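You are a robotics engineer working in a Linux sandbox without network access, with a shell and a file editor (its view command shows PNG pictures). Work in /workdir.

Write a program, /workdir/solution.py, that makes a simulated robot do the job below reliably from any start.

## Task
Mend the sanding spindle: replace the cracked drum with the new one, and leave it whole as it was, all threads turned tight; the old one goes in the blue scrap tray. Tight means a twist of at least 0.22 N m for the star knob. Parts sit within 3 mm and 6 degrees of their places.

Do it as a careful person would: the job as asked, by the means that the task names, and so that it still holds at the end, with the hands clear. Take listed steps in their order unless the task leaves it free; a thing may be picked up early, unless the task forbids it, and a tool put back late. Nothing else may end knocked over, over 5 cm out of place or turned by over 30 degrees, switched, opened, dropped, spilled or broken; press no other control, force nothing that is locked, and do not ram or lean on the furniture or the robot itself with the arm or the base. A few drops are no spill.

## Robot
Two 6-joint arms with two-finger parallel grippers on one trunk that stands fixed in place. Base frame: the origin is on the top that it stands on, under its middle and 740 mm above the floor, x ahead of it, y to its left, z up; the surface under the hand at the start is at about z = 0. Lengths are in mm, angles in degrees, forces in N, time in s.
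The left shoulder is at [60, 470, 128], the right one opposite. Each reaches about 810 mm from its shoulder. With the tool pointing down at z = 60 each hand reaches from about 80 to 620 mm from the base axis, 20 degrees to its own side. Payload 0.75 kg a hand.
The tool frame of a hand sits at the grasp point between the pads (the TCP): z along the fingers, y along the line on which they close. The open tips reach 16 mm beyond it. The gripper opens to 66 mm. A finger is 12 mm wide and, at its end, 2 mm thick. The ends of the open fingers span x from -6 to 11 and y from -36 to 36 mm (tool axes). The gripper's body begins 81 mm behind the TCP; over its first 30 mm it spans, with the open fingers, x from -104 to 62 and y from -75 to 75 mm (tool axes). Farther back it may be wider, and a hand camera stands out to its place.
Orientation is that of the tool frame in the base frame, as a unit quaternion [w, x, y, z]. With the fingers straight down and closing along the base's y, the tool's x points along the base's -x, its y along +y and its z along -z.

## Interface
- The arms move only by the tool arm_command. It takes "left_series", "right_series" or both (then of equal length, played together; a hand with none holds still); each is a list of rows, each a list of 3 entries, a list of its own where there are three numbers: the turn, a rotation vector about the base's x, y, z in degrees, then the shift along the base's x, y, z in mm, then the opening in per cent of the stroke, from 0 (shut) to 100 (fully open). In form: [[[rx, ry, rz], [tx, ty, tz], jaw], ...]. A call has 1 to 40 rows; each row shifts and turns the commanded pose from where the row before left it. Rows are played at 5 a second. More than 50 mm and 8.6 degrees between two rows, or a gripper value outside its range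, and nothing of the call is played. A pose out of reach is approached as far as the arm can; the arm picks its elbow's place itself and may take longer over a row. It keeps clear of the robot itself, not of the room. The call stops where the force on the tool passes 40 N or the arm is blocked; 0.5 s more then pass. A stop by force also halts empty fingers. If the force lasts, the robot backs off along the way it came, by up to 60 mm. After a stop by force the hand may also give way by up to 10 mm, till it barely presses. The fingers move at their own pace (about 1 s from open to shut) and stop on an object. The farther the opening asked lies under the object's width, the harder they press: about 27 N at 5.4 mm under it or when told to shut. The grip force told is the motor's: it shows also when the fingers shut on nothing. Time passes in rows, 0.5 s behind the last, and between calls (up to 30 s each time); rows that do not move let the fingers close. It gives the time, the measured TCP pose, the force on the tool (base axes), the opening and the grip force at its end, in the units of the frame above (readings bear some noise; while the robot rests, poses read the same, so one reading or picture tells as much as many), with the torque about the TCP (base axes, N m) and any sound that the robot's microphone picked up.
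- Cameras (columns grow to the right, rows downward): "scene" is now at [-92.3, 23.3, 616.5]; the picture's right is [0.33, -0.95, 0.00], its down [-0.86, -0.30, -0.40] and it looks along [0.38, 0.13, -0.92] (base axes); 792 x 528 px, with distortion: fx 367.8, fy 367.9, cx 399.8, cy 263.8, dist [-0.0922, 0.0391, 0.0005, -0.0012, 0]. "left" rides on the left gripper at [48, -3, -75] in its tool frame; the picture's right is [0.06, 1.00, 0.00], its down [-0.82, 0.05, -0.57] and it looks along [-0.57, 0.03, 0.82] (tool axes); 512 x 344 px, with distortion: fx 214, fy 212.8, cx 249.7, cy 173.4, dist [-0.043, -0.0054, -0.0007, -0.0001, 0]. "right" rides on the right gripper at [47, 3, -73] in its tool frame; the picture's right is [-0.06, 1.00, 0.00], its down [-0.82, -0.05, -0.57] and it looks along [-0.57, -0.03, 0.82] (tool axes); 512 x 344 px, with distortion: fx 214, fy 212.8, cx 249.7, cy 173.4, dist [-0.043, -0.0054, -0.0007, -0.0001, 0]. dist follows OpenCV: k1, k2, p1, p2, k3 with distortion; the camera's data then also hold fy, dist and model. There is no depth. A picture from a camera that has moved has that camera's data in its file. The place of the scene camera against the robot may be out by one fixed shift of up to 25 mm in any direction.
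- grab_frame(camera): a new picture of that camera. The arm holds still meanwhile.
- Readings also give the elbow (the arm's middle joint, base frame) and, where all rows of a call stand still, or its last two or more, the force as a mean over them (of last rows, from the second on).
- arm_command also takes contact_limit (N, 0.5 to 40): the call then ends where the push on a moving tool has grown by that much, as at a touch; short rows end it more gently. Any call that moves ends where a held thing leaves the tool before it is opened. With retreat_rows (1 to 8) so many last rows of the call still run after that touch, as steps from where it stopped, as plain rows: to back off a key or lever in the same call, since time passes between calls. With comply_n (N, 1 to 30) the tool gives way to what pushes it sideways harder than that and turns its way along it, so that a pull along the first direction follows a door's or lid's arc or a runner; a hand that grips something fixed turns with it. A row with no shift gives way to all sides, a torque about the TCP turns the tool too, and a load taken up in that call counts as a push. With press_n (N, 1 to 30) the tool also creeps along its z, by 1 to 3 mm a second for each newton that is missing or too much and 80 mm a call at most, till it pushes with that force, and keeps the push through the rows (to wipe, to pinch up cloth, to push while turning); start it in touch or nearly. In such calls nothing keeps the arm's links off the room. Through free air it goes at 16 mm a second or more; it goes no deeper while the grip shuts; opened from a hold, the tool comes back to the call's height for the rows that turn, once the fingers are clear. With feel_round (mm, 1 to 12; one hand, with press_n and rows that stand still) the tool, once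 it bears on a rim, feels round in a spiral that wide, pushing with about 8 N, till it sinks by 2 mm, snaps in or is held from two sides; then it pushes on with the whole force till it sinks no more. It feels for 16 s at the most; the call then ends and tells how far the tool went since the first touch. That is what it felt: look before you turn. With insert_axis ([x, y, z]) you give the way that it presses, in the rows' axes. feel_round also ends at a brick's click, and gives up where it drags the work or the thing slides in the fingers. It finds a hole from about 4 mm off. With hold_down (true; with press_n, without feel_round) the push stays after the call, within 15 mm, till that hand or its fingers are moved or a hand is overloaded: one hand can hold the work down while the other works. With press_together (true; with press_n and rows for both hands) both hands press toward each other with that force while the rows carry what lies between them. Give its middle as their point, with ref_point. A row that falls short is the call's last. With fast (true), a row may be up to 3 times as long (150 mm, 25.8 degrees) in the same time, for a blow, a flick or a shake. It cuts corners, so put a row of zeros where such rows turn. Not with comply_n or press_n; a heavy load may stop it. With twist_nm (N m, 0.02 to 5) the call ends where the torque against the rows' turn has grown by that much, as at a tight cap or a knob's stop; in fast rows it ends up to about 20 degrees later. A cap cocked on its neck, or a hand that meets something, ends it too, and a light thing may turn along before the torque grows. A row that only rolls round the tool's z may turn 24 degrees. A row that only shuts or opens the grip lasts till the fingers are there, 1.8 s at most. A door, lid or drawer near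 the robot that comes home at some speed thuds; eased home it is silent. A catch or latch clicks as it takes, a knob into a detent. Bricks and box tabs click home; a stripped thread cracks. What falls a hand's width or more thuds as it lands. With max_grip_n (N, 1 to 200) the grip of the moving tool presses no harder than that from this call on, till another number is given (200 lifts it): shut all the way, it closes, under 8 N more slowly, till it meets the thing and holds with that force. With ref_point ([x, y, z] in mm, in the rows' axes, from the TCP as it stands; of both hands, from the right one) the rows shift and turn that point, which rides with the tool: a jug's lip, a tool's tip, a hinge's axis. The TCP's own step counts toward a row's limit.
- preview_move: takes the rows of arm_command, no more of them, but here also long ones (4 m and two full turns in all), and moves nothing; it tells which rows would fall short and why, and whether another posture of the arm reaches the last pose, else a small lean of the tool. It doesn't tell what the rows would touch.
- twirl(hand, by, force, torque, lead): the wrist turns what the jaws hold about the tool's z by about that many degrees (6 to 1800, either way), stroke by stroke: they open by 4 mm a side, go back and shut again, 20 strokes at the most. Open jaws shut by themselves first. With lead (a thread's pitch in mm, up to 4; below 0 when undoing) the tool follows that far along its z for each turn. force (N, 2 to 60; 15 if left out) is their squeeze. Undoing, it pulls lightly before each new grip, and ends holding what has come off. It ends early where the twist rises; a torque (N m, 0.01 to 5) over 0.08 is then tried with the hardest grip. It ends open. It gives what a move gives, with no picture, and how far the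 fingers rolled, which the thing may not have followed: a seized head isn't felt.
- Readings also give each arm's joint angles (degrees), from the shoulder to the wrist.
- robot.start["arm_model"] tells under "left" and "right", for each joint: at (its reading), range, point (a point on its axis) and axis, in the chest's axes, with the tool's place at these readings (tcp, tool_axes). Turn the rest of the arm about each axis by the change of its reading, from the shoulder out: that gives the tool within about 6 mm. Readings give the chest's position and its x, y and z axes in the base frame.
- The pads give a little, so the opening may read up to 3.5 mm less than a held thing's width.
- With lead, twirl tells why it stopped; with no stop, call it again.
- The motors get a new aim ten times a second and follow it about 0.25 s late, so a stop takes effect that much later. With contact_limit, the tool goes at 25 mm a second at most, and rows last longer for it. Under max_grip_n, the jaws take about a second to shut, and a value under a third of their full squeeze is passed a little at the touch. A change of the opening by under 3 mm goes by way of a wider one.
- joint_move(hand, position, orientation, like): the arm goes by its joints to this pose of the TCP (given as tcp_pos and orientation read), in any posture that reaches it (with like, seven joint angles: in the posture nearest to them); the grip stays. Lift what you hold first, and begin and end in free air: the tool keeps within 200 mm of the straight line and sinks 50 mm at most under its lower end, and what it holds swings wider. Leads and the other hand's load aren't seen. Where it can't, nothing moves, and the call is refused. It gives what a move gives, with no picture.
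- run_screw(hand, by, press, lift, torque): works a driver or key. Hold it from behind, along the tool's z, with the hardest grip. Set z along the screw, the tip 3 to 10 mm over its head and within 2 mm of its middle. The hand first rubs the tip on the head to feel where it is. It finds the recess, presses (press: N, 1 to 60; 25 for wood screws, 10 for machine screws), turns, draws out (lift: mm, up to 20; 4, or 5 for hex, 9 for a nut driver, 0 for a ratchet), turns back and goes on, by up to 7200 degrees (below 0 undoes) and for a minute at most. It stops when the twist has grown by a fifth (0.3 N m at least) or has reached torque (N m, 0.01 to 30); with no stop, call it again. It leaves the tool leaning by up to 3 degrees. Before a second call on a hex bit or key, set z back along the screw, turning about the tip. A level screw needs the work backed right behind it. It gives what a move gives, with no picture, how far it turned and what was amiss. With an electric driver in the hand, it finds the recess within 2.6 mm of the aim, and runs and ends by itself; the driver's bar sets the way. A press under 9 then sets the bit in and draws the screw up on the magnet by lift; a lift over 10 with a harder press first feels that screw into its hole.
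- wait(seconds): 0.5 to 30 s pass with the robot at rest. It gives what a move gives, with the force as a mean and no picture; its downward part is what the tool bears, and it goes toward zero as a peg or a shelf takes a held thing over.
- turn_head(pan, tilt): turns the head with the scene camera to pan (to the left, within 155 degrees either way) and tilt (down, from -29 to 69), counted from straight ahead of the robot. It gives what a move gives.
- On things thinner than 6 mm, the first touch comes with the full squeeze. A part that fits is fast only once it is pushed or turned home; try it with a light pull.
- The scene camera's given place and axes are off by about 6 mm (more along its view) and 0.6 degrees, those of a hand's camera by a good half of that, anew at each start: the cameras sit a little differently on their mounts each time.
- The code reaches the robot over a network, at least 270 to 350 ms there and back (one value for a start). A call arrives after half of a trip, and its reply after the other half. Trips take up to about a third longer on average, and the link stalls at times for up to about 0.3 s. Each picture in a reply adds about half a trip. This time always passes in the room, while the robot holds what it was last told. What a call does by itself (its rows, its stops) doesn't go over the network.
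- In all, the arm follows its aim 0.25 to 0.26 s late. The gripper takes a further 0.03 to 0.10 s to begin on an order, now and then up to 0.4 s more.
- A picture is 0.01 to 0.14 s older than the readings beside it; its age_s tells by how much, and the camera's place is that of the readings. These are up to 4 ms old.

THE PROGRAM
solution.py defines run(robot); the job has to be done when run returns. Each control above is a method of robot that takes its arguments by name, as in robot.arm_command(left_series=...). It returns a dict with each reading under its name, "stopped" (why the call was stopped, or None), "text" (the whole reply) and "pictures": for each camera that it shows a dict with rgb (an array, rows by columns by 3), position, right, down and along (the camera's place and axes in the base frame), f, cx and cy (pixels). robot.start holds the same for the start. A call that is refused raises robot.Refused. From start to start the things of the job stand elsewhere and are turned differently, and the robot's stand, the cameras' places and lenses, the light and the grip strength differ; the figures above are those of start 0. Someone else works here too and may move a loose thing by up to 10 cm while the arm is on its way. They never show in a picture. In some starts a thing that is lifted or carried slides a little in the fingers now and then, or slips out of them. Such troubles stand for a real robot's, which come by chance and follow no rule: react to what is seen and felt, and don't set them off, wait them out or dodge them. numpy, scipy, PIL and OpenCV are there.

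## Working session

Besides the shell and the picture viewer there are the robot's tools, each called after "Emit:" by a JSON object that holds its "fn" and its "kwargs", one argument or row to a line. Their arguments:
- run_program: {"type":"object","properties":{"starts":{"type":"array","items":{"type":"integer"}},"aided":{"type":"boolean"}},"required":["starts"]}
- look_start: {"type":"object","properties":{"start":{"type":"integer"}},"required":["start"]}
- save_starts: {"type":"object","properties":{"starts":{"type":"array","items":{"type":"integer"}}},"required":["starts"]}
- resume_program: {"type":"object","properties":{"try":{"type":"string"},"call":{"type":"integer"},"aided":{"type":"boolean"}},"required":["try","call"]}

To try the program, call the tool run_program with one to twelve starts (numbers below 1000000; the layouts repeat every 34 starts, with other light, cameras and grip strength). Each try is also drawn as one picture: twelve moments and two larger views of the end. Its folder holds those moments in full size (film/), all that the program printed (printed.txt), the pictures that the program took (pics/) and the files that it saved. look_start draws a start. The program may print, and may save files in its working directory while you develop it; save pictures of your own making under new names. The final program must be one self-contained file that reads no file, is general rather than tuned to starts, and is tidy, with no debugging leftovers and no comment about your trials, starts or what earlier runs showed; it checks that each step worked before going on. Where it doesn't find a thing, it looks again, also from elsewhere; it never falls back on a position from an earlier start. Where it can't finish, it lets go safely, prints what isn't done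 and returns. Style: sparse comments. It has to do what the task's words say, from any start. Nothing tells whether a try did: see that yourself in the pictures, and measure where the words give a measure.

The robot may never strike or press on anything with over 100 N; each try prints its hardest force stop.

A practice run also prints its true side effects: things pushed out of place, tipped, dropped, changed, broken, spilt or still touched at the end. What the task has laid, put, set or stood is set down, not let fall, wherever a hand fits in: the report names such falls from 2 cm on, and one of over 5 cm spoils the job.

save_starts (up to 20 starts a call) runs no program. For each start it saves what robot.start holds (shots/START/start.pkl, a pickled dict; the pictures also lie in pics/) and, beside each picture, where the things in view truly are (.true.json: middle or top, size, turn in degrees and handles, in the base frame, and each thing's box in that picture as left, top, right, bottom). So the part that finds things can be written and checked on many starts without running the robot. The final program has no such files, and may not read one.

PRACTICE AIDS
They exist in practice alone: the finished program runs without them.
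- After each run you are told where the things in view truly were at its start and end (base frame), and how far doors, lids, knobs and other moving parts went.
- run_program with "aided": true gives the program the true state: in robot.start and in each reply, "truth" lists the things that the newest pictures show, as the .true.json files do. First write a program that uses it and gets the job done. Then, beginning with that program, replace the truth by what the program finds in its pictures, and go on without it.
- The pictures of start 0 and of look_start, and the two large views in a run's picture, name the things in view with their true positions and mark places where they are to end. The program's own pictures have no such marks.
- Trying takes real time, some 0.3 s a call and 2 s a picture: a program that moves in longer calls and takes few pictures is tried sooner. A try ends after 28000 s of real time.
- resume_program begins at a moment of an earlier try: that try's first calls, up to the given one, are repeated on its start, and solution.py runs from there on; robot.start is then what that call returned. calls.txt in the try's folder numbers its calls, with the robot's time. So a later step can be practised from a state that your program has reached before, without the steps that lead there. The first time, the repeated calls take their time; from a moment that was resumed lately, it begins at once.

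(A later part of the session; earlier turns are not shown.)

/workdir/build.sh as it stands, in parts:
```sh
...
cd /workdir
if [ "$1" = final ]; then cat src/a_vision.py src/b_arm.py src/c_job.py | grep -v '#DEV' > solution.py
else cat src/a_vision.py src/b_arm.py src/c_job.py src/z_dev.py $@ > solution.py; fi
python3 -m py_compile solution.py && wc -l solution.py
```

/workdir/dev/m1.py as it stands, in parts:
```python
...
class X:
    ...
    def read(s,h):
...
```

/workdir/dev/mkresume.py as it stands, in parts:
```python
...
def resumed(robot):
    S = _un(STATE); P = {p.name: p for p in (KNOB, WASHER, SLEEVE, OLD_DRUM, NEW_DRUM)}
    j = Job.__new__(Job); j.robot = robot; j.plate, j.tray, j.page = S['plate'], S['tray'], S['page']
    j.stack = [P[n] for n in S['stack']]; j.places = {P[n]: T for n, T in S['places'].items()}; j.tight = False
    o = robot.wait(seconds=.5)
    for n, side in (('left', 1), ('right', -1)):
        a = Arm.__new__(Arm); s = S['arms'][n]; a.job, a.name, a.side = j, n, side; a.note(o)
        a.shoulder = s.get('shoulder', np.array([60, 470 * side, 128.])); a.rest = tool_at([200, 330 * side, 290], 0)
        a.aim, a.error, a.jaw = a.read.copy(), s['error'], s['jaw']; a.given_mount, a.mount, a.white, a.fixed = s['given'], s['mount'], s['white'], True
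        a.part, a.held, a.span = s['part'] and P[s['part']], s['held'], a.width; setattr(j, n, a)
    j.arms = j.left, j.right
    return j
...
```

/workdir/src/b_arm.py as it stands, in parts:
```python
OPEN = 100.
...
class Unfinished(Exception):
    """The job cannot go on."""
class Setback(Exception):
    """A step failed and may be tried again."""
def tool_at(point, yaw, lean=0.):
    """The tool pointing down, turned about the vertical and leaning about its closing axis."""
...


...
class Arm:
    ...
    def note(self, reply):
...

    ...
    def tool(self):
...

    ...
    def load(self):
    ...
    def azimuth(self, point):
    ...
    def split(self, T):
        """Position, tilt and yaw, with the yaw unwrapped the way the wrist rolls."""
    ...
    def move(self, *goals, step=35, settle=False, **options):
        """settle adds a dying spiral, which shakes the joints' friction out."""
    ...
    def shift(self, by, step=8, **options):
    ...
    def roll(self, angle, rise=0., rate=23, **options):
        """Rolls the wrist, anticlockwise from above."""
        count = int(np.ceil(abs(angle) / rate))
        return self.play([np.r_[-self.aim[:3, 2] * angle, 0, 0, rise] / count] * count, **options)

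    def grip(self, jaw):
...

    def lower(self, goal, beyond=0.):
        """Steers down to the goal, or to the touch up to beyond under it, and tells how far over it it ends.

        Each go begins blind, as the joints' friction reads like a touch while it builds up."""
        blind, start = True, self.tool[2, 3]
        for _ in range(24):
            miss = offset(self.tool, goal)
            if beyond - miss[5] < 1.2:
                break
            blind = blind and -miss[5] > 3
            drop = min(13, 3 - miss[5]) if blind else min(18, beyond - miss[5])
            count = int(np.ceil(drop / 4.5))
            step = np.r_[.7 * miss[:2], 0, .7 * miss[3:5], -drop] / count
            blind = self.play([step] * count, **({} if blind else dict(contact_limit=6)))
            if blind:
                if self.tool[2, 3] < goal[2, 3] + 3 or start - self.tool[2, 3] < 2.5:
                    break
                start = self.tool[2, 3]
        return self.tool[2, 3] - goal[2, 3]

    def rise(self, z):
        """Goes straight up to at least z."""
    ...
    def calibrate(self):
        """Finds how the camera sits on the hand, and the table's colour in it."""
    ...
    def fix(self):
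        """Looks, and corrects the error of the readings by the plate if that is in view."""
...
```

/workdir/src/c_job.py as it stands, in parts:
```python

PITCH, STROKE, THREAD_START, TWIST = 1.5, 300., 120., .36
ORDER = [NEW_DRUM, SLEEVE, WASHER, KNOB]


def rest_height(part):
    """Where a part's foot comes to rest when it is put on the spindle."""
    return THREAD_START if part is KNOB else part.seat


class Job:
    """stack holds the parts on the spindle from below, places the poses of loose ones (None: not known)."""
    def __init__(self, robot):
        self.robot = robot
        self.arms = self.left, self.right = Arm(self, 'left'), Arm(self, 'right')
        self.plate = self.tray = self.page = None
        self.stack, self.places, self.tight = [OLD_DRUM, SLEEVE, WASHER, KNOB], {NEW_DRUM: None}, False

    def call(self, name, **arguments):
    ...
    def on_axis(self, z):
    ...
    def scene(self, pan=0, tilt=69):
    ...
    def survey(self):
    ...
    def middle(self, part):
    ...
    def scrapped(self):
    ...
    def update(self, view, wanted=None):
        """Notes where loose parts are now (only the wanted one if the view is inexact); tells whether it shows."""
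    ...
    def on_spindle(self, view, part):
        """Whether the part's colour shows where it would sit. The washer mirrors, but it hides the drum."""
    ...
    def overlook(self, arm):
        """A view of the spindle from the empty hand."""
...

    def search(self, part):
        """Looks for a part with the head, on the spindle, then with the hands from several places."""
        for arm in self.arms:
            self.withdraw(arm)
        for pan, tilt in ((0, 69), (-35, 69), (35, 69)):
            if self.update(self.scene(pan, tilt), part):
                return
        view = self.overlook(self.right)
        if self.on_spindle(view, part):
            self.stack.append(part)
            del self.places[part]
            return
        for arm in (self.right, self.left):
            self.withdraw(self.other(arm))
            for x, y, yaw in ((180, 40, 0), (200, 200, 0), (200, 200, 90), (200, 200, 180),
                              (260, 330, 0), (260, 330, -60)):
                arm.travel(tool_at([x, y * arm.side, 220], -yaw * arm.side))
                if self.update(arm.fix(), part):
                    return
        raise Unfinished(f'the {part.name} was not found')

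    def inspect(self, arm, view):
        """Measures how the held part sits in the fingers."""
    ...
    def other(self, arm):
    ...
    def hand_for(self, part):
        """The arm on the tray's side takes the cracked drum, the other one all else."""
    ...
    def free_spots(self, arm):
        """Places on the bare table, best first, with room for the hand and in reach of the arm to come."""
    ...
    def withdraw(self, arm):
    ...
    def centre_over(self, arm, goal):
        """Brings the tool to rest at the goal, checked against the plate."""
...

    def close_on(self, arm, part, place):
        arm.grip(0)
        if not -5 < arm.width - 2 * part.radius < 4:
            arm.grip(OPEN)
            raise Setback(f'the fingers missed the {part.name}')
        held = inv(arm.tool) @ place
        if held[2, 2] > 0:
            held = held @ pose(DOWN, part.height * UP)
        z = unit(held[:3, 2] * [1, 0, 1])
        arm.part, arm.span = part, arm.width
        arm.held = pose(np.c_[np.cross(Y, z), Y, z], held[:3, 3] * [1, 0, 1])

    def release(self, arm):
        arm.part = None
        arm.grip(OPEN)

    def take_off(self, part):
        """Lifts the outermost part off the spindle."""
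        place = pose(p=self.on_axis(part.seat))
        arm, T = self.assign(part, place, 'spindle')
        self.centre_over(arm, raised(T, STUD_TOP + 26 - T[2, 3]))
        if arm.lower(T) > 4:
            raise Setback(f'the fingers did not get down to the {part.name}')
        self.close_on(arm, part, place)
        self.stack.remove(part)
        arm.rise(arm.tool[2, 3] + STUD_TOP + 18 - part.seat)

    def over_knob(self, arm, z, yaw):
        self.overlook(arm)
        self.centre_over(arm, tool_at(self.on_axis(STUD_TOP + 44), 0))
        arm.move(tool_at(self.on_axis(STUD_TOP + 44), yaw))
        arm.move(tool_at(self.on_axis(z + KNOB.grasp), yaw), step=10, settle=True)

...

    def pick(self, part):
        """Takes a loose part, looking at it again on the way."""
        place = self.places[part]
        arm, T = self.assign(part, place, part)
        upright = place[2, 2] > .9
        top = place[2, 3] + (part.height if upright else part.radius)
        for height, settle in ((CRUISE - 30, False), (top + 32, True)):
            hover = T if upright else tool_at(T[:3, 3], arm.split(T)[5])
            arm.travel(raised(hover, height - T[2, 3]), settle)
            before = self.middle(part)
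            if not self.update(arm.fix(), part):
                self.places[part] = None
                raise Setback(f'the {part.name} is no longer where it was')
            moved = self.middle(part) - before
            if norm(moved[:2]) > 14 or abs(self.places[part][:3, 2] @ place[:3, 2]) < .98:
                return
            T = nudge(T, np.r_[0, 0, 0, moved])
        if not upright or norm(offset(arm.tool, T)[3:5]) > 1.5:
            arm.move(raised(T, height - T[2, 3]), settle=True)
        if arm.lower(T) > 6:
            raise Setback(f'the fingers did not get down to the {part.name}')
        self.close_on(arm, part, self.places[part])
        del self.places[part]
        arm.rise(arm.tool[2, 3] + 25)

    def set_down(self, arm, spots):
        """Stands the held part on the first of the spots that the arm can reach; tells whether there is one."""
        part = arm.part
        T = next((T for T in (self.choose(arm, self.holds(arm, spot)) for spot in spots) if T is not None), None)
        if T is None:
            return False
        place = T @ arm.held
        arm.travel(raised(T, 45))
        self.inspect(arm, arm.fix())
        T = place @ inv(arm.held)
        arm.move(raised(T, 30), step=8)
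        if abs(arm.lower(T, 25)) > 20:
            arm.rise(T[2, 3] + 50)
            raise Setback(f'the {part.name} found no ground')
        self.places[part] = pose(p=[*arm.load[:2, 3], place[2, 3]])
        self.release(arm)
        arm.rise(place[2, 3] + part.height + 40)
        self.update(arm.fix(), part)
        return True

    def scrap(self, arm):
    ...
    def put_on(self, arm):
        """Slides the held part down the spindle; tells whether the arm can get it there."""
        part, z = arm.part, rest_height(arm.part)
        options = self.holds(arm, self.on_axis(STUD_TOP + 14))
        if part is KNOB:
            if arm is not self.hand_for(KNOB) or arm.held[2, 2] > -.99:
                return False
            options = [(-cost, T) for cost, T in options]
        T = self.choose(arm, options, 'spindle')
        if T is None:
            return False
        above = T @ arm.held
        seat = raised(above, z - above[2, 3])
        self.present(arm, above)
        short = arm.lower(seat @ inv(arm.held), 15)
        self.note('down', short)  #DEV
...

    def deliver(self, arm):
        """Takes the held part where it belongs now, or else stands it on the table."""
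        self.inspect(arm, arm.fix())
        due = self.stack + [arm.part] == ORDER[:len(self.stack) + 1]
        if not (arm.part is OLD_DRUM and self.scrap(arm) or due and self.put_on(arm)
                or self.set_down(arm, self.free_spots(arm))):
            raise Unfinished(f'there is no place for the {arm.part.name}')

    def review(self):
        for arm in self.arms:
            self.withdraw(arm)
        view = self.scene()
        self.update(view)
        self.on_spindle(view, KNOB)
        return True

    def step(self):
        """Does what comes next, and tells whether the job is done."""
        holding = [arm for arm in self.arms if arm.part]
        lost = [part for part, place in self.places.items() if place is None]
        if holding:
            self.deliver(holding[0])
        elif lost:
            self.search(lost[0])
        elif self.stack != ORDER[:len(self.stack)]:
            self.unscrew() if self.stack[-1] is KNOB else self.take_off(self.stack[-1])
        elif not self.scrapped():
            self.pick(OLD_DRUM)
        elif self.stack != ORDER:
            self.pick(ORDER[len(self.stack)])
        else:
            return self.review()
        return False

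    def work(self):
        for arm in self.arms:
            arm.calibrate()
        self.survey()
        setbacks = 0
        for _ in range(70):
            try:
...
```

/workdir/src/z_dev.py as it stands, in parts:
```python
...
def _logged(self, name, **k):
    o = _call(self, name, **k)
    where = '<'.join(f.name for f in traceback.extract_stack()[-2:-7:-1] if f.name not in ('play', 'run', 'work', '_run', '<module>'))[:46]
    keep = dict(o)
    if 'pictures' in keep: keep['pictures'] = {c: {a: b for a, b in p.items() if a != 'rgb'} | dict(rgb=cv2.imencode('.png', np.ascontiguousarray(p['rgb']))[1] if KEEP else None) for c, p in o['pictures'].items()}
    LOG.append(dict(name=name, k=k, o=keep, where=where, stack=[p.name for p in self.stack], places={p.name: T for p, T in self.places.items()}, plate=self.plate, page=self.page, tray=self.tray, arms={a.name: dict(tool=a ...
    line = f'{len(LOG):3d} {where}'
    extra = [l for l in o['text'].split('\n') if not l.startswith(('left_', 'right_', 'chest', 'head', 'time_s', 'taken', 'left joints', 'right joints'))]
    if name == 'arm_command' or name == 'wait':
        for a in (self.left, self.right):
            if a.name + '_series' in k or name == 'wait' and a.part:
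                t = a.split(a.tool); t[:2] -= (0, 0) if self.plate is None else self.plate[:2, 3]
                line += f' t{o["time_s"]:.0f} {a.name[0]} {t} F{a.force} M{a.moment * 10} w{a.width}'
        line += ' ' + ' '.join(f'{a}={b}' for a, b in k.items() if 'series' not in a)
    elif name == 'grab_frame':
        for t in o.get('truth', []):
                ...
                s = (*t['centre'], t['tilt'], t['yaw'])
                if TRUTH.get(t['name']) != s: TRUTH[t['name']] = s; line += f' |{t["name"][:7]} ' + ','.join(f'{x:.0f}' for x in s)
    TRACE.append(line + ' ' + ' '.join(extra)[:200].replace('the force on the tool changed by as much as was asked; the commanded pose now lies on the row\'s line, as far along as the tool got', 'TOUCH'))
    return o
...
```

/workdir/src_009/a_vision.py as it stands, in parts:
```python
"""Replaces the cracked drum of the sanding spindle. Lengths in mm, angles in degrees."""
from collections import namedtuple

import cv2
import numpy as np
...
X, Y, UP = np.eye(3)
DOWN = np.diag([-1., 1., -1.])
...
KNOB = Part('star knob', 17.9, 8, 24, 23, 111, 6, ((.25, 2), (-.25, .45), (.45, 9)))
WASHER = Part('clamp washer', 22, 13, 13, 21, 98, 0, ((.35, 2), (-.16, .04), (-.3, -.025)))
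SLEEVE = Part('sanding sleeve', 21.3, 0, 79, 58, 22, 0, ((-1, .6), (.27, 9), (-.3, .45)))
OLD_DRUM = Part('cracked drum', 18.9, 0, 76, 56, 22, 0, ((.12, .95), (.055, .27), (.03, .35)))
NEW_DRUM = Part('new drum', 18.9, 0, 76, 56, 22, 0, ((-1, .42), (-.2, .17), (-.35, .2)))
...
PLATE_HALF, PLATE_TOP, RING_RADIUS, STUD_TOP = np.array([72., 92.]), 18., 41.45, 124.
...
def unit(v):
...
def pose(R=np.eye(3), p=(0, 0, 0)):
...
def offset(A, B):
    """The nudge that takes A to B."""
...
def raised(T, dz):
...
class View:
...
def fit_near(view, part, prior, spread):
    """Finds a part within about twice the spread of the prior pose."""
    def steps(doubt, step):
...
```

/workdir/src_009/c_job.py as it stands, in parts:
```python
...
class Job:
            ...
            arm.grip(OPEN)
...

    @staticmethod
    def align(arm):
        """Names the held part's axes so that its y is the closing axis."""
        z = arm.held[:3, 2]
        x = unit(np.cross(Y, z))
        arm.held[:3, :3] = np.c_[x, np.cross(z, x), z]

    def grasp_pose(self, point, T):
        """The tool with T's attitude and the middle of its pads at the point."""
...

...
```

```bash
cd /workdir && python3 - <<'E'
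s=open('src/c_job.py').read()
s=s.replace('''PITCH, STROKE, THREAD_START, TWIST = 1.5, 300., 120., .36
ORDER = [NEW_DRUM, SLEEVE, WASHER, KNOB]


def rest_height(part):
    """Where a part's foot comes to rest when it is put on the spindle."""
    return THREAD_START if part is KNOB else part.seat

''','''ORDER = [NEW_DRUM, SLEEVE, WASHER, KNOB]
LEAD, THREAD_START = 1.5 / 360, 120.
ROLL = 140.
TWIST, LEAST_TWIST = .42, .32

''')
s=s.replace("""        self.stack, self.places, self.tight = [OLD_DRUM, SLEEVE, WASHER, KNOB], {NEW_DRUM: None}, False
""","""        self.stack, self.places = [OLD_DRUM, SLEEVE, WASHER, KNOB], {NEW_DRUM: None}
        self.knob_height, self.twist = KNOB.seat, 0.
""")
a=s.index("    def search"); b=s.index("        for arm in (self.right, self.left):\n            self.withdraw(self.other(arm))")
s=s[:a]+'''    def search(self, part):
        """Looks for a part on the spindle, with the head, then with the hands from several places."""
        if self.on_spindle(self.overlook(self.hand_for(part)), part):
            self.stack.append(part)
            del self.places[part]
            return
        for arm in self.arms:
            self.withdraw(arm)
        for pan, tilt in ((0, 69), (-35, 69), (35, 69)):
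            if self.update(self.scene(pan, tilt), part):
                return
'''+s[b:]
a=s.index("    def over_knob"); b=s.index("    def pick")
s=s[:a]+s[b:]
s=s.replace("""        part, z = arm.part, rest_height(arm.part)
""","""        part = arm.part
        z = THREAD_START if part is KNOB else part.seat
        if arm.held[2, 2] > (-.99 if part is KNOB else -.93) or part is KNOB and arm is not self.hand_for(KNOB):
            return False
""").replace("""            if arm is not self.hand_for(KNOB) or arm.held[2, 2] > -.99:
                return False
""","")
a=s.index("    def deliver")
s=s[:a]+'''    def deliver(self, arm):
        """Takes the held part where it belongs now, or else stands it on the table."""
        self.inspect(arm, arm.fix())
        due = self.stack + [arm.part] == ORDER[:len(self.stack) + 1]
        if not (arm.part is OLD_DRUM and self.scrap(arm) or due and self.put_on(arm)
                or self.set_down(arm, self.free_spots(arm))):
            raise Unfinished(f'there is no place for the {arm.part.name}')

    # The thread

    def knob_grasp(self, arm, roll):
        """The tool round the knob, with the wrist rolled that far from its middle."""
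        point = self.on_axis(self.knob_height + KNOB.grasp + 2)
        return tool_at(point, arm.azimuth(point) + roll)

    def reach_knob(self, roll):
        arm = self.hand_for(KNOB)
        self.overlook(arm)
        self.centre_over(arm, tool_at(self.on_axis(STUD_TOP + 44), 0))
        T = self.knob_grasp(arm, roll)
        arm.move(raised(T, STUD_TOP + 44 - T[2, 3]))
        return arm

    def grip_knob(self, arm, roll):
        """Rolls the open hand back and takes a new hold of the knob."""
        T = self.knob_grasp(arm, roll)
        arm.grip(88)
        arm.roll(arm.split(T)[5] - arm.split(arm.tool)[5])
        if norm(offset(arm.tool, T)[3:]) > 3.5:
            arm.move(T, step=10, settle=True)
        self.close_on(arm, KNOB)

    def turn_knob(self, arm, roll, **options):
        """Rolls the wrist that far from its middle, following the thread; tells whether it was stopped."""
        start = arm.split(arm.tool)[5]
        angle = arm.split(self.knob_grasp(arm, roll))[5] - start
        stopped = arm.roll(angle, LEAD * angle, **options)
        self.knob_height = np.clip(self.knob_height + LEAD * (arm.split(arm.tool)[5] - start), KNOB.seat, THREAD_START)
        self.peek(arm)  #DEV
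        return stopped

    @staticmethod
    def comes_up(arm):
        """Whether the gripped knob follows a light pull."""
        before = arm.tool[2, 3]
        arm.shift(16 * UP, 4)
        if arm.tool[2, 3] > before + 4:
            return True
        arm.shift(-16 * UP)
        return False

    def unscrew(self):
        arm = self.reach_knob(-ROLL)
        for _ in range(14):
            self.grip_knob(arm, -ROLL)
            self.turn_knob(arm, ROLL, **(dict(twist_nm=.45) if self.knob_height > THREAD_START - 2 else {}))
            if self.knob_height > THREAD_START - .5:
                held = pose(p=arm.tool[:3, 3] - self.on_axis(THREAD_START))
                if self.comes_up(arm):
                    self.stack.remove(KNOB)
                    self.knob_height = THREAD_START
                    arm.take(KNOB, pose(p=arm.tool[:3, 3] - held[:3, 3]))
                    arm.rise(arm.tool[2, 3] + 20)
                    return
        raise Unfinished('the star knob does not come off')

    def start_thread(self, arm):
        """Turns the knob onto the stud under a light push; tells whether the thread has caught."""
        arm.shift(-7 * UP)
        self.turn_knob(arm, -ROLL, rate=15, twist_nm=.45)
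        arm.shift(7 * UP)
        if self.comes_up(arm):
            self.knob_height = THREAD_START
        return self.knob_height < THREAD_START

    def tighten(self):
        """Screws the knob down and winds it up in small steps."""
        arm = self.reach_knob(ROLL)
        for _ in range(14):
            self.grip_knob(arm, ROLL)
            if self.knob_height > THREAD_START - .3:
                if not self.start_thread(arm):
                    arm.lower(self.knob_grasp(arm, -ROLL), 10)
            elif self.turn_knob(arm, 15 - ROLL, rate=10, twist_nm=.2):
                twists = []
                while len(twists) < 14 and max(twists, default=0) < TWIST:
                    arm.roll(-3)
                    twists.append(arm.moment[2])
                self.note('twists', np.array(twists) * 100, self.knob_height)  #DEV
                self.peek(arm)  #DEV
                if max(twists) > LEAST_TWIST:
                    arm.grip(OPEN)
                    arm.rise(STUD_TOP + 44)
                    self.check_knob(arm)
                    self.twist = max(twists)
                    return
        raise Unfinished('the star knob does not get tight')

    def check_knob(self, arm):
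        """A knob that is tight before it is down clamps nothing."""
        view = self.overlook(arm)
        found, quality = fit_near(view, KNOB, pose(p=self.on_axis(KNOB.seat)), [.3, .3, .1, .5, .5, 4])
        self.note('knob', found[:3, 3] - self.on_axis(KNOB.seat), quality, self.knob_height)  #DEV
        if view.on_plate and quality > .5 and found[2, 3] > KNOB.seat + 4:
            raise Unfinished('the star knob is tight, but not down on its seat')

    # The whole job

    def finish(self):
        """Takes the hands away and tells whether the cracked drum still shows in the tray."""
        for arm in self.arms:
            self.withdraw(arm)
        if not self.update(self.scene(), OLD_DRUM):
            self.places[OLD_DRUM] = None
        return self.scrapped()

    def step(self):
        """Does what comes next, and tells whether the job is done."""
        holding = [arm for arm in self.arms if arm.part]
        lost = [part for part, place in self.places.items() if place is None]
        if holding:
            self.deliver(holding[0])
        elif lost:
            self.search(lost[0])
        elif self.stack != ORDER[:len(self.stack)] and self.stack[-1] is KNOB:
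            self.unscrew()
        elif self.stack != ORDER[:len(self.stack)]:
            self.take_off(self.stack[-1])
        elif not self.scrapped():
            self.pick(OLD_DRUM)
        elif self.stack != ORDER:
            self.pick(ORDER[len(self.stack)])
        elif not self.twist:
            self.tighten()
        else:
            return self.finish()
        return False

    def work(self):
        for arm in self.arms:
            arm.calibrate()
        self.survey()
        setbacks = 0
        for _ in range(80):
            try:
                if self.step():
                    return
            except (Setback, self.robot.Refused) as setback:
                print(f'Setback: {setback}.')
                self.note('SETBACK', setback)  #DEV
                setbacks += 1
                if setbacks > 12:
                    break
                for arm in self.arms:
                    arm.aim = arm.read.copy()
                    if not arm.part:
                        arm.grip(OPEN)
        raise Unfinished('too many steps failed')

    def let_go(self, arm):
        """Stands down what the hand holds, if need be right under it, and takes the hand away."""
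        if arm.part and not self.set_down(arm, self.free_spots(arm)):
            arm.lower(raised(arm.tool, -arm.load[2, 3]), 10)
        self.release(arm)
        self.withdraw(arm)

    def undone(self):
        missing = [f'the {part.name} is not in its place' for k, part in enumerate(ORDER)
                   if self.stack[:k + 1] != ORDER[:k + 1]]
        return ['the cracked drum is not in the tray'] * (not self.scrapped()) + missing \\
            + ['the star knob is not tightened'] * (not self.twist)


def run(robot):
    job = Job(robot)
    try:
        job.work()
        print(f'Done: new drum fitted, cracked drum in the tray, star knob tightened to {job.twist:.2f} N m.')
    except (Unfinished, Setback, robot.Refused) as reason:
        for arm in job.arms:
            with suppress(Setback, robot.Refused):
                job.let_go(arm)
        print(f'Stopped, as {reason}. Not done: {"; ".join(job.undone())}.')
'''
a=s.index("    def close_on"); b=s.index("    def release")
s=s[:a]+'''    @staticmethod
    def close_on(arm, part):
        arm.grip(0)
        if not -5 < arm.width - 2 * part.radius < 4:
            raise Setback(f'the fingers missed the {part.name}')

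    @staticmethod
'''+s[b:]
s=s.replace("def release(self, arm)","def release(arm)")
s=s.replace("""        self.close_on(arm, part, place)
        self.stack.remove(part)
""","""        self.close_on(arm, part)
        self.stack.remove(part)
        arm.take(part, place)
""")
s=s.replace("""        self.close_on(arm, part, self.places[part])
        del self.places[part]
""","""        self.close_on(arm, part)
        arm.take(part, self.places.pop(part))
""")
s=s.replace("""        if part is KNOB:
            self.start_thread(arm)
""","""        if part is KNOB and not self.start_thread(arm):
            arm.rise(T[2, 3])
            raise Setback('the thread did not catch')
""")
s=s.replace("""                held = pose(p=arm.tool[:3, 3] - self.on_axis(THREAD_START))
""","""                below = arm.tool[:3, 3] - self.on_axis(THREAD_START)
""").replace("arm.tool[:3, 3] - held[:3, 3]))","arm.tool[:3, 3] - below))")
open('src/c_job.py','w').write(s)

s=open('src/b_arm.py').read()
s=s.replace('''    def lower(self''','''    def take(self, part, place):
        """Notes that the fingers have shut on the part, which centres it; its top is the end nearer the hand."""
        held = inv(self.tool) @ place
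        if held[2, 2] > 0:
            held = held @ pose(DOWN, part.height * UP)
        z = unit(held[:3, 2] * [1, 0, 1])
        self.part, self.span = part, self.width
        self.held = pose(np.c_[np.cross(Y, z), Y, z], held[:3, 3] * [1, 0, 1])

    def lower(self''')
s=s.replace("count = int(np.ceil(abs(angle) / rate))","count = int(max(1, np.ceil(abs(angle) / rate)))")
open('src/b_arm.py','w').write(s)
s=open('src/a_vision.py').read()
s=s.replace("from collections import namedtuple\n","from collections import namedtuple\nfrom contextlib import suppress\n")
open('src/a_vision.py','w').write(s)
s=open('dev/mkresume.py').read().replace("j.tight = False","j.knob_height, j.twist = S.get('knob', 120.), 0.")
open('dev/mkresume.py','w').write(s)
s=open('src/z_dev.py').read().replace("plate=self.plate, page","knob=self.knob_height, plate=self.plate, page")
s=s.replace("""    where = '<'.join(f.name for f in traceback.extract_stack()[-2:-7:-1] if f.name not in ('play', 'run', 'work', '_run', '<module>'))[:46]""","""    where = '<'.join([f.name for f in traceback.extract_stack()[-2::-1] if f.name not in ('play', 'run', 'work', '_run', 'step', 'deliver', 'look', '_fix2') and f.name[0] not in '<_'][:3])""")
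s=s.replace("""'TOUCH'))""","""'TOUCH').replace('; the commanded pose is now the measured one', ''))""")
open('src/z_dev.py','w').write(s)
E
./build.sh; python3 -m pyflakes solution.py 2>&1 | head
```

```text
1293 solution.py
python3.13: No module named pyflakes
```

Emit:
{"fn": "run_program", "kwargs": {
  "starts": [2,11,13,21],
  "aided": true
}}

```text
start 2: the program ran to its end; ended at 775 s after 362 calls; force stops 0; side effects: none; picture: runs/014_start2/film.png
truly, at the start (base frame, mm): new drum middle [22.0, -196.0, 38.0], turned -44.0 degrees; sanding sleeve middle [180.0, -20.0, 61.0], turned -90.0 degrees; clamp washer middle [180.0, -20.0, 105.0], turned -90.0 degrees; star knob middle [180.0, -20.0, 123.0], turned -90.0 degrees; blue scrap tray top [120.0, 250.0, 4.0], turned -90.0 degrees; leaflet middle [355.0, 66.0, 133.0], turned -88.0 degrees; scrap tray middle [120.0, 250.0, 18.0], turned -90.0 degrees
truly, at the end (base frame, mm): sanding sleeve middle [180.0, -20.0, 61.0], turned -59.0 degrees; clamp washer middle [180.0, -20.0, 104.0], turned -67.0 degrees; star knob middle [180.0, -20.0, 123.0], turned -156.0 degrees; cracked drum middle [120.0, 250.0, 42.0], turned -93.0 degrees; blue scrap tray top [120.0, 251.0, 4.0], turned -90.0 degrees; scrap tray middle [120.0, 251.0, 18.0], turned -90.0 degrees; leaflet middle [355.0, 66.0, 133.0], turned -88.0 degrees
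Setback: the clamp washer is no longer where it was.
Done: new drum fitted, cracked drum in the tray, star knob tightened to 0.48 N m.

start 11: the program ran to its end; ended at 741 s after 344 calls; force stops 0; side effects: none; picture: runs/014_start11/film.png
truly, at the start (base frame, mm): new drum middle [279.0, -9.0, 38.0], turned 132.0 degrees; sanding sleeve middle [180.0, -20.0, 61.0], turned -90.0 degrees; clamp washer middle [180.0, -20.0, 105.0], turned -90.0 degrees; star knob middle [180.0, -20.0, 123.0], turned -90.0 degrees; blue scrap tray top [120.0, 250.0, 4.0], turned -90.0 degrees; leaflet middle [424.0, -4.0, 133.0], turned -91.0 degrees; scrap tray middle [120.0, 250.0, 18.0], turned -90.0 degrees
truly, at the end (base frame, mm): sanding sleeve middle [180.0, -21.0, 61.0], turned -90.0 degrees; clamp washer middle [180.0, -20.0, 104.0], turned -89.0 degrees; star knob middle [180.0, -20.0, 123.0], turned -99.0 degrees; cracked drum middle [117.0, 250.0, 42.0], turned -101.0 degrees; blue scrap tray top [120.0, 251.0, 4.0], turned -90.0 degrees; scrap tray middle [120.0, 251.0, 18.0], turned -90.0 degrees; leaflet middle [424.0, -4.0, 133.0], turned -91.0 degrees
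Done: new drum fitted, cracked drum in the tray, star knob tightened to 0.51 N m.

start 13: the program ran to its end; ended at 719 s after 346 calls; force stops 0; side effects: none; picture: runs/014_start13/film.png
truly, at the start (base frame, mm): new drum middle [140.0, -350.0, 38.0], turned 51.0 degrees; sanding sleeve middle [180.0, -20.0, 61.0], turned -90.0 degrees; clamp washer middle [180.0, -20.0, 105.0], turned -90.0 degrees; star knob middle [180.0, -20.0, 123.0], turned -90.0 degrees; blue scrap tray top [120.0, 250.0, 4.0], turned -90.0 degrees; leaflet middle [353.0, -96.0, 133.0], turned -94.0 degrees; scrap tray middle [120.0, 250.0, 18.0], turned -90.0 degrees
truly, at the end (base frame, mm): new drum middle [180.0, -20.0, 60.0], turned -18.0 degrees; sanding sleeve middle [180.0, -21.0, 61.0], turned -89.0 degrees; clamp washer middle [180.0, -20.0, 104.0], turned -88.0 degrees; star knob middle [180.0, -20.0, 123.0], turned -76.0 degrees; cracked drum middle [120.0, 249.0, 42.0], turned -159.0 degrees; blue scrap tray top [120.0, 251.0, 4.0], turned -90.0 degrees; scrap tray middle [120.0, 251.0, 18.0], turned -90.0 degrees; leaflet middle [353.0, -96.0, 133.0], turned -94.0 degrees
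Done: new drum fitted, cracked drum in the tray, star knob tightened to 0.44 N m.

start 21: the program ran to its end; ended at 733 s after 356 calls; force stops 0; side effects: none; picture: runs/014_start21/film.png
truly, at the start (base frame, mm): new drum middle [11.0, -93.0, 38.0], turned 139.0 degrees; sanding sleeve middle [180.0, -70.0, 61.0], turned -90.0 degrees; clamp washer middle [180.0, -70.0, 105.0], turned -90.0 degrees; star knob middle [180.0, -70.0, 123.0], turned -90.0 degrees; blue scrap tray top [120.0, 200.0, 4.0], turned -90.0 degrees; leaflet middle [379.0, -125.0, 133.0], turned -101.0 degrees; scrap tray middle [120.0, 200.0, 18.0], turned -90.0 degrees
truly, at the end (base frame, mm): new drum middle [180.0, -70.0, 60.0], turned -164.0 degrees; sanding sleeve middle [180.0, -70.0, 61.0], turned -89.0 degrees; clamp washer middle [180.0, -70.0, 104.0], turned 21.0 degrees; star knob middle [180.0, -70.0, 123.0], turned -94.0 degrees; cracked drum middle [117.0, 200.0, 42.0], turned -144.0 degrees; blue scrap tray top [120.0, 200.0, 4.0], turned -90.0 degrees; scrap tray middle [120.0, 200.0, 18.0], turned -90.0 degrees; leaflet middle [379.0, -125.0, 133.0], turned -101.0 degrees
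Done: new drum fitted, cracked drum in the tray, star knob tightened to 0.44 N m.
```

```bash
cd /workdir; cat > dev/sum.sh <<'E'
#!/bin/bash
# usage: sum.sh RUNPREFIX
for d in /workdir/runs/$1_start*; do t=$d/trace.txt
echo "== $(basename $d) down:$(grep -h ' down ' $t | awk '{printf " %.0f",$2}') | on:$(grep -h on_spindle $t | awk '{printf " %s",$NF}') | pres $(grep -c '  present' $t) | touch $(grep -c 'put_on.*TOUCH' $t) feel $(grep -c feel_round $t) | insp-fail $(grep '  inspect' $t | awk '$NF<=0.5' | wc -l) | $(grep -h '  twists' $t | tr -s ' ' | tr '\n' ' ') $(grep -h '  knob' $t | tr -s ' ')"
grep -h "SETBACK\|left the tool\|Error\|sound" $t | cut -c1-200
done
E
chmod +x dev/sum.sh; dev/sum.sh 014; grep -B12 -A14 SETBACK runs/014_start2/trace.txt | grep -v can_pass | cut -c1-170
```

```text
== 014_start11 down: 0 0 1 -1 | on: 0.84 1.00 0.00 1.00 | pres 11 | touch 4 feel 0 | insp-fail 4 |  twists [20.0 35.0 41.0 51.0] 111.00   knob [ 0.0 -0.0 -0.7] 0.92 111.00
== 014_start13 down: -0 -1 1 -1 | on: 0.86 1.00 0.00 1.00 | pres 13 | touch 5 feel 0 | insp-fail 2 |  twists [14.0 44.0] 111.00   knob [-0.2 0.2 -0.8] 0.92 111.00
== 014_start2 down: 0 -0 1 2 | on: 0.85 1.00 0.86 0.00 1.00 | pres 12 | touch 4 feel 0 | insp-fail 2 |  twists [12.0 39.0 48.0] 111.00   knob [-0.0 0.4 -1.3] 0.88 111.00
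        SETBACK the clamp washer is no longer where it was
== 014_start21 down: 1 -2 -1 0 | on: 0.83 1.00 0.00 1.00 | pres 11 | touch 9 feel 0 | insp-fail 0 |  twists [18.0 38.0 44.0] 111.00   knob [ 0.1 0.1 -0.6] 0.98 111.00
222 shift<rise<put_on t453 r [  2.2  -1.1 155.4  -1.6   1.8   0.6] F[ 0.5  1.5 -6.0] M[ 1.6 -0.9  0.1] w65.6  
223 move<travel<overlook t455 r [-16.2 -58.4 198.7  -0.9   0.5  29.4] F[3.0 8.3 1.4] M[0.7 0.3 0.0] w65.6  
224 fix<overlook<put_on |sanding 180,-21,61,0,-59  fix [ 1.8 -1.8 -2.0 -2.3 15.0 -1.6]
        on_spindle sanding sleeve 1.00
226 move<travel<pick t461 r [  54.7 -198.9  176.0   -0.6    0.9  129.6] F[3.0 4.9 4.0] M[-1.5  1.2 -0.5] w65.6  
227 fix<pick  fix [ 2.3 -1.9 -1.9 -0.6  9.0 -0.3]
        locate star knob [ 161.7 -182.7   -1.2] [0.0 0.0 1.0] 0.95 0.94
        locate clamp washer [ 244.2 -220.2   -0.8] [-0.0 -0.0  1.0] 0.98 1.00
228 move<travel<pick t467 r [  57.9 -204.7   48.2   -0.8    1.4  129.7] F[ 1.2 -0.2 -0.8] M[ 0.4  1.0 -0.8] w65.6  
229 fix<pick |clamp w 259,-276,7,0,41  fix [ 2.3 -1.8 -1.8 -0.4 10.2 -2.5]
        locate star knob [ 160.7 -181.7   -2.3] [-0.0  0.0  1.0] 0.97 0.90
        SETBACK the clamp washer is no longer where it was
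230 move<travel<overlook t473 r [-19.0 -59.6 199.1  -2.0  -0.3  30.4] F[ -2.4 -11.9  -4.7] M[ 1.9 -1.9  0.0] w65.6  
231 fix<overlook<search  fix [ 2.1 -1.7 -1.9 -1.8 14.2 -2.2]
        on_spindle new drum 0.86
232 move<travel<withdraw t477 r [  16.9 -309.4  293.3   -1.5    0.7    0.4] F[4.1 5.6 5.6] M[ 2.2 -1.1  0.0] w65.6  
233 scene<search 
234 scene<search 
        locate star knob [ 161.0 -180.9   -0.9] [0.0 0.0 1.0] 0.93 0.96
        locate clamp washer [ 260.7 -271.4   -0.0] [-0.0  0.0  1.0] 0.81 0.95
        locate cracked drum [136.9 267.7   4.5] [ 0.0 -0.0  1.0] 0.70 0.42
236 move<travel<pick t485 r [  75.8 -251.0  175.0   -0.1   -1.2  110.1] F[0.3 2.0 5.1] M[-2.4  0.6  0.2] w65.6  
237 fix<pick  fix [ 2.2 -1.9 -1.7  1.6  8.8 -1.3]
        locate star knob [ 162.1 -183.5   -0.1] [-0.0 -0.0  1.0] 0.95 0.88
        locate clamp washer [ 262.9 -273.9   -1.9] [-0.0  0.0  1.0] 0.98 1.00
```

View /workdir/runs/014_start21/film.png

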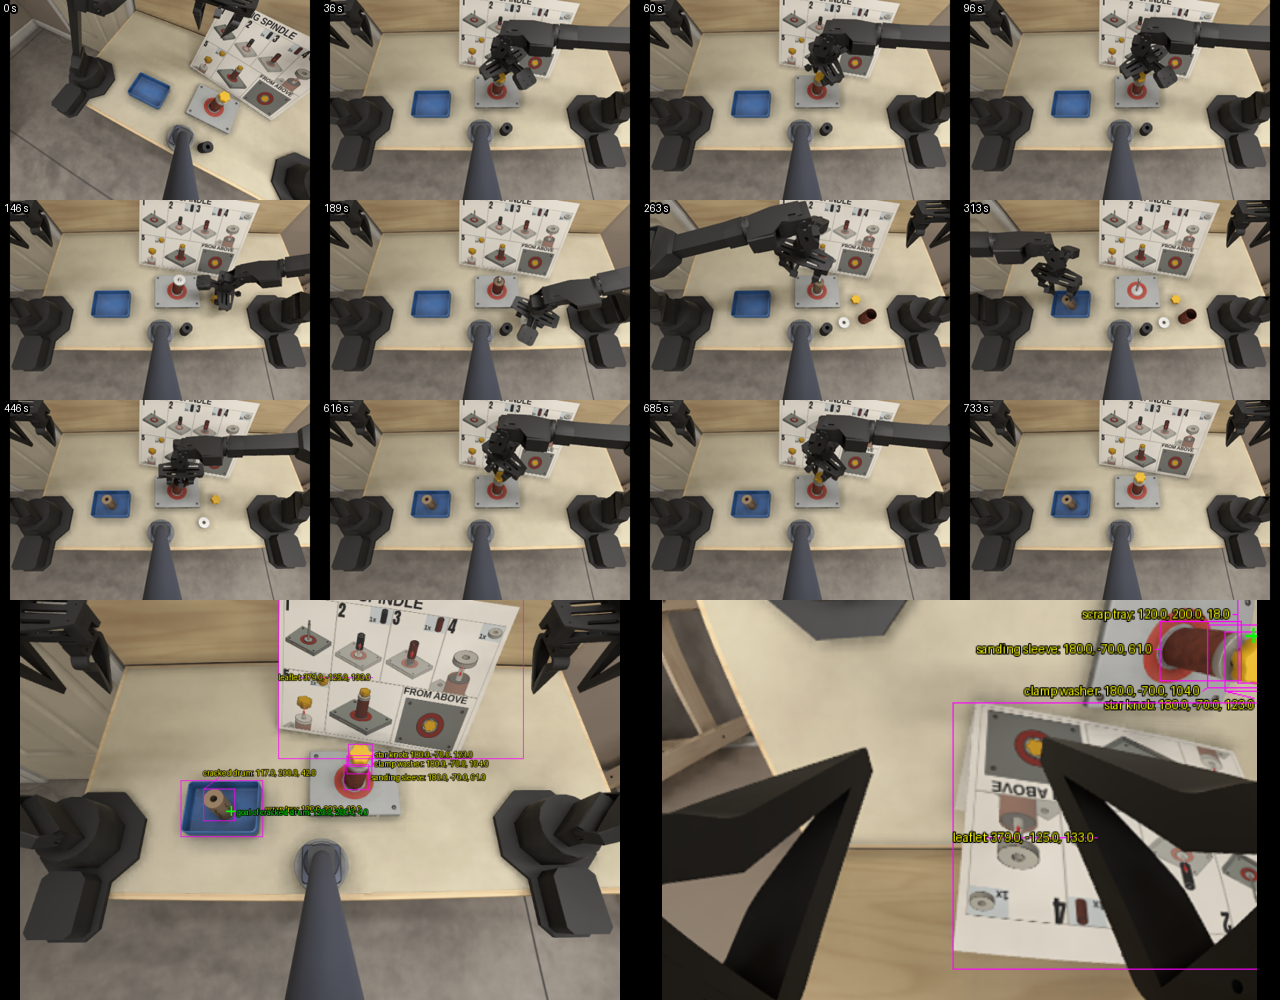

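```bash
cd /workdir && ls -l --time-style=+%T runs/014*/trace.txt runs/014*/film.png | awk '{print $6,$7}'; for s in 2 11 13; do grep -B1 -A0 "  inspect" runs/014_start$s/trace.txt | grep -B1 "inspect.* 0\.[0-4].$" | cut -c1-150; done; du -sh runs; df -h /workdir | tail -1; cp -r src src_014
```

```text
00:00:00 runs/014_start11/film.png
10:38:18 runs/014_start11/trace.txt
00:00:00 runs/014_start13/film.png
10:37:24 runs/014_start13/trace.txt
00:00:00 runs/014_start2/film.png
10:39:11 runs/014_start2/trace.txt
00:00:00 runs/014_start21/film.png
10:37:50 runs/014_start21/trace.txt
205 fix<present<put_on |sanding 183,-20,174,3,-89  fix [  0.7   1.6  -0.7 -10.1 -10.3   0.7]
        inspect sanding sleeve [-0.1  0.1  0.0  0.0 -0.1 -0.2] 0.49
        inspect sanding sleeve [-0.1  0.1  0.0  0.0 -0.1 -0.2] 0.47
--
207 fix<present<put_on |sanding 178,-20,177,0,-90  fix [  0.5   1.5  -0.6 -10.5  -9.8   0.3]
        inspect sanding sleeve [ 0.0  0.1 -0.0 -0.0  0.0 -0.0] 0.46
        inspect sanding sleeve [-0.0  0.1 -0.0 -0.1 -0.0 -0.0] 0.46
115 fix |sanding 179,-21,192,1,-86 |cracked 180,-20,60,0,-79  fix [ 2.3  3.7  1.1 -5.9 -1.7 -1.7]
        inspect sanding sleeve [ 0.1 -0.6  0.0 -0.7  0.1 -1.6] 0.49
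--
142 fix |cracked 181,-22,169,2,-78  fix [ 3.2 -3.0  1.1 11.9  0.3 -3.8]
        inspect cracked drum [-2.3  2.4  0.0 -2.5 -2.2 -5.6] 0.44
562M	runs
/dev/vda        252G  2.1G   80G   3% /
```

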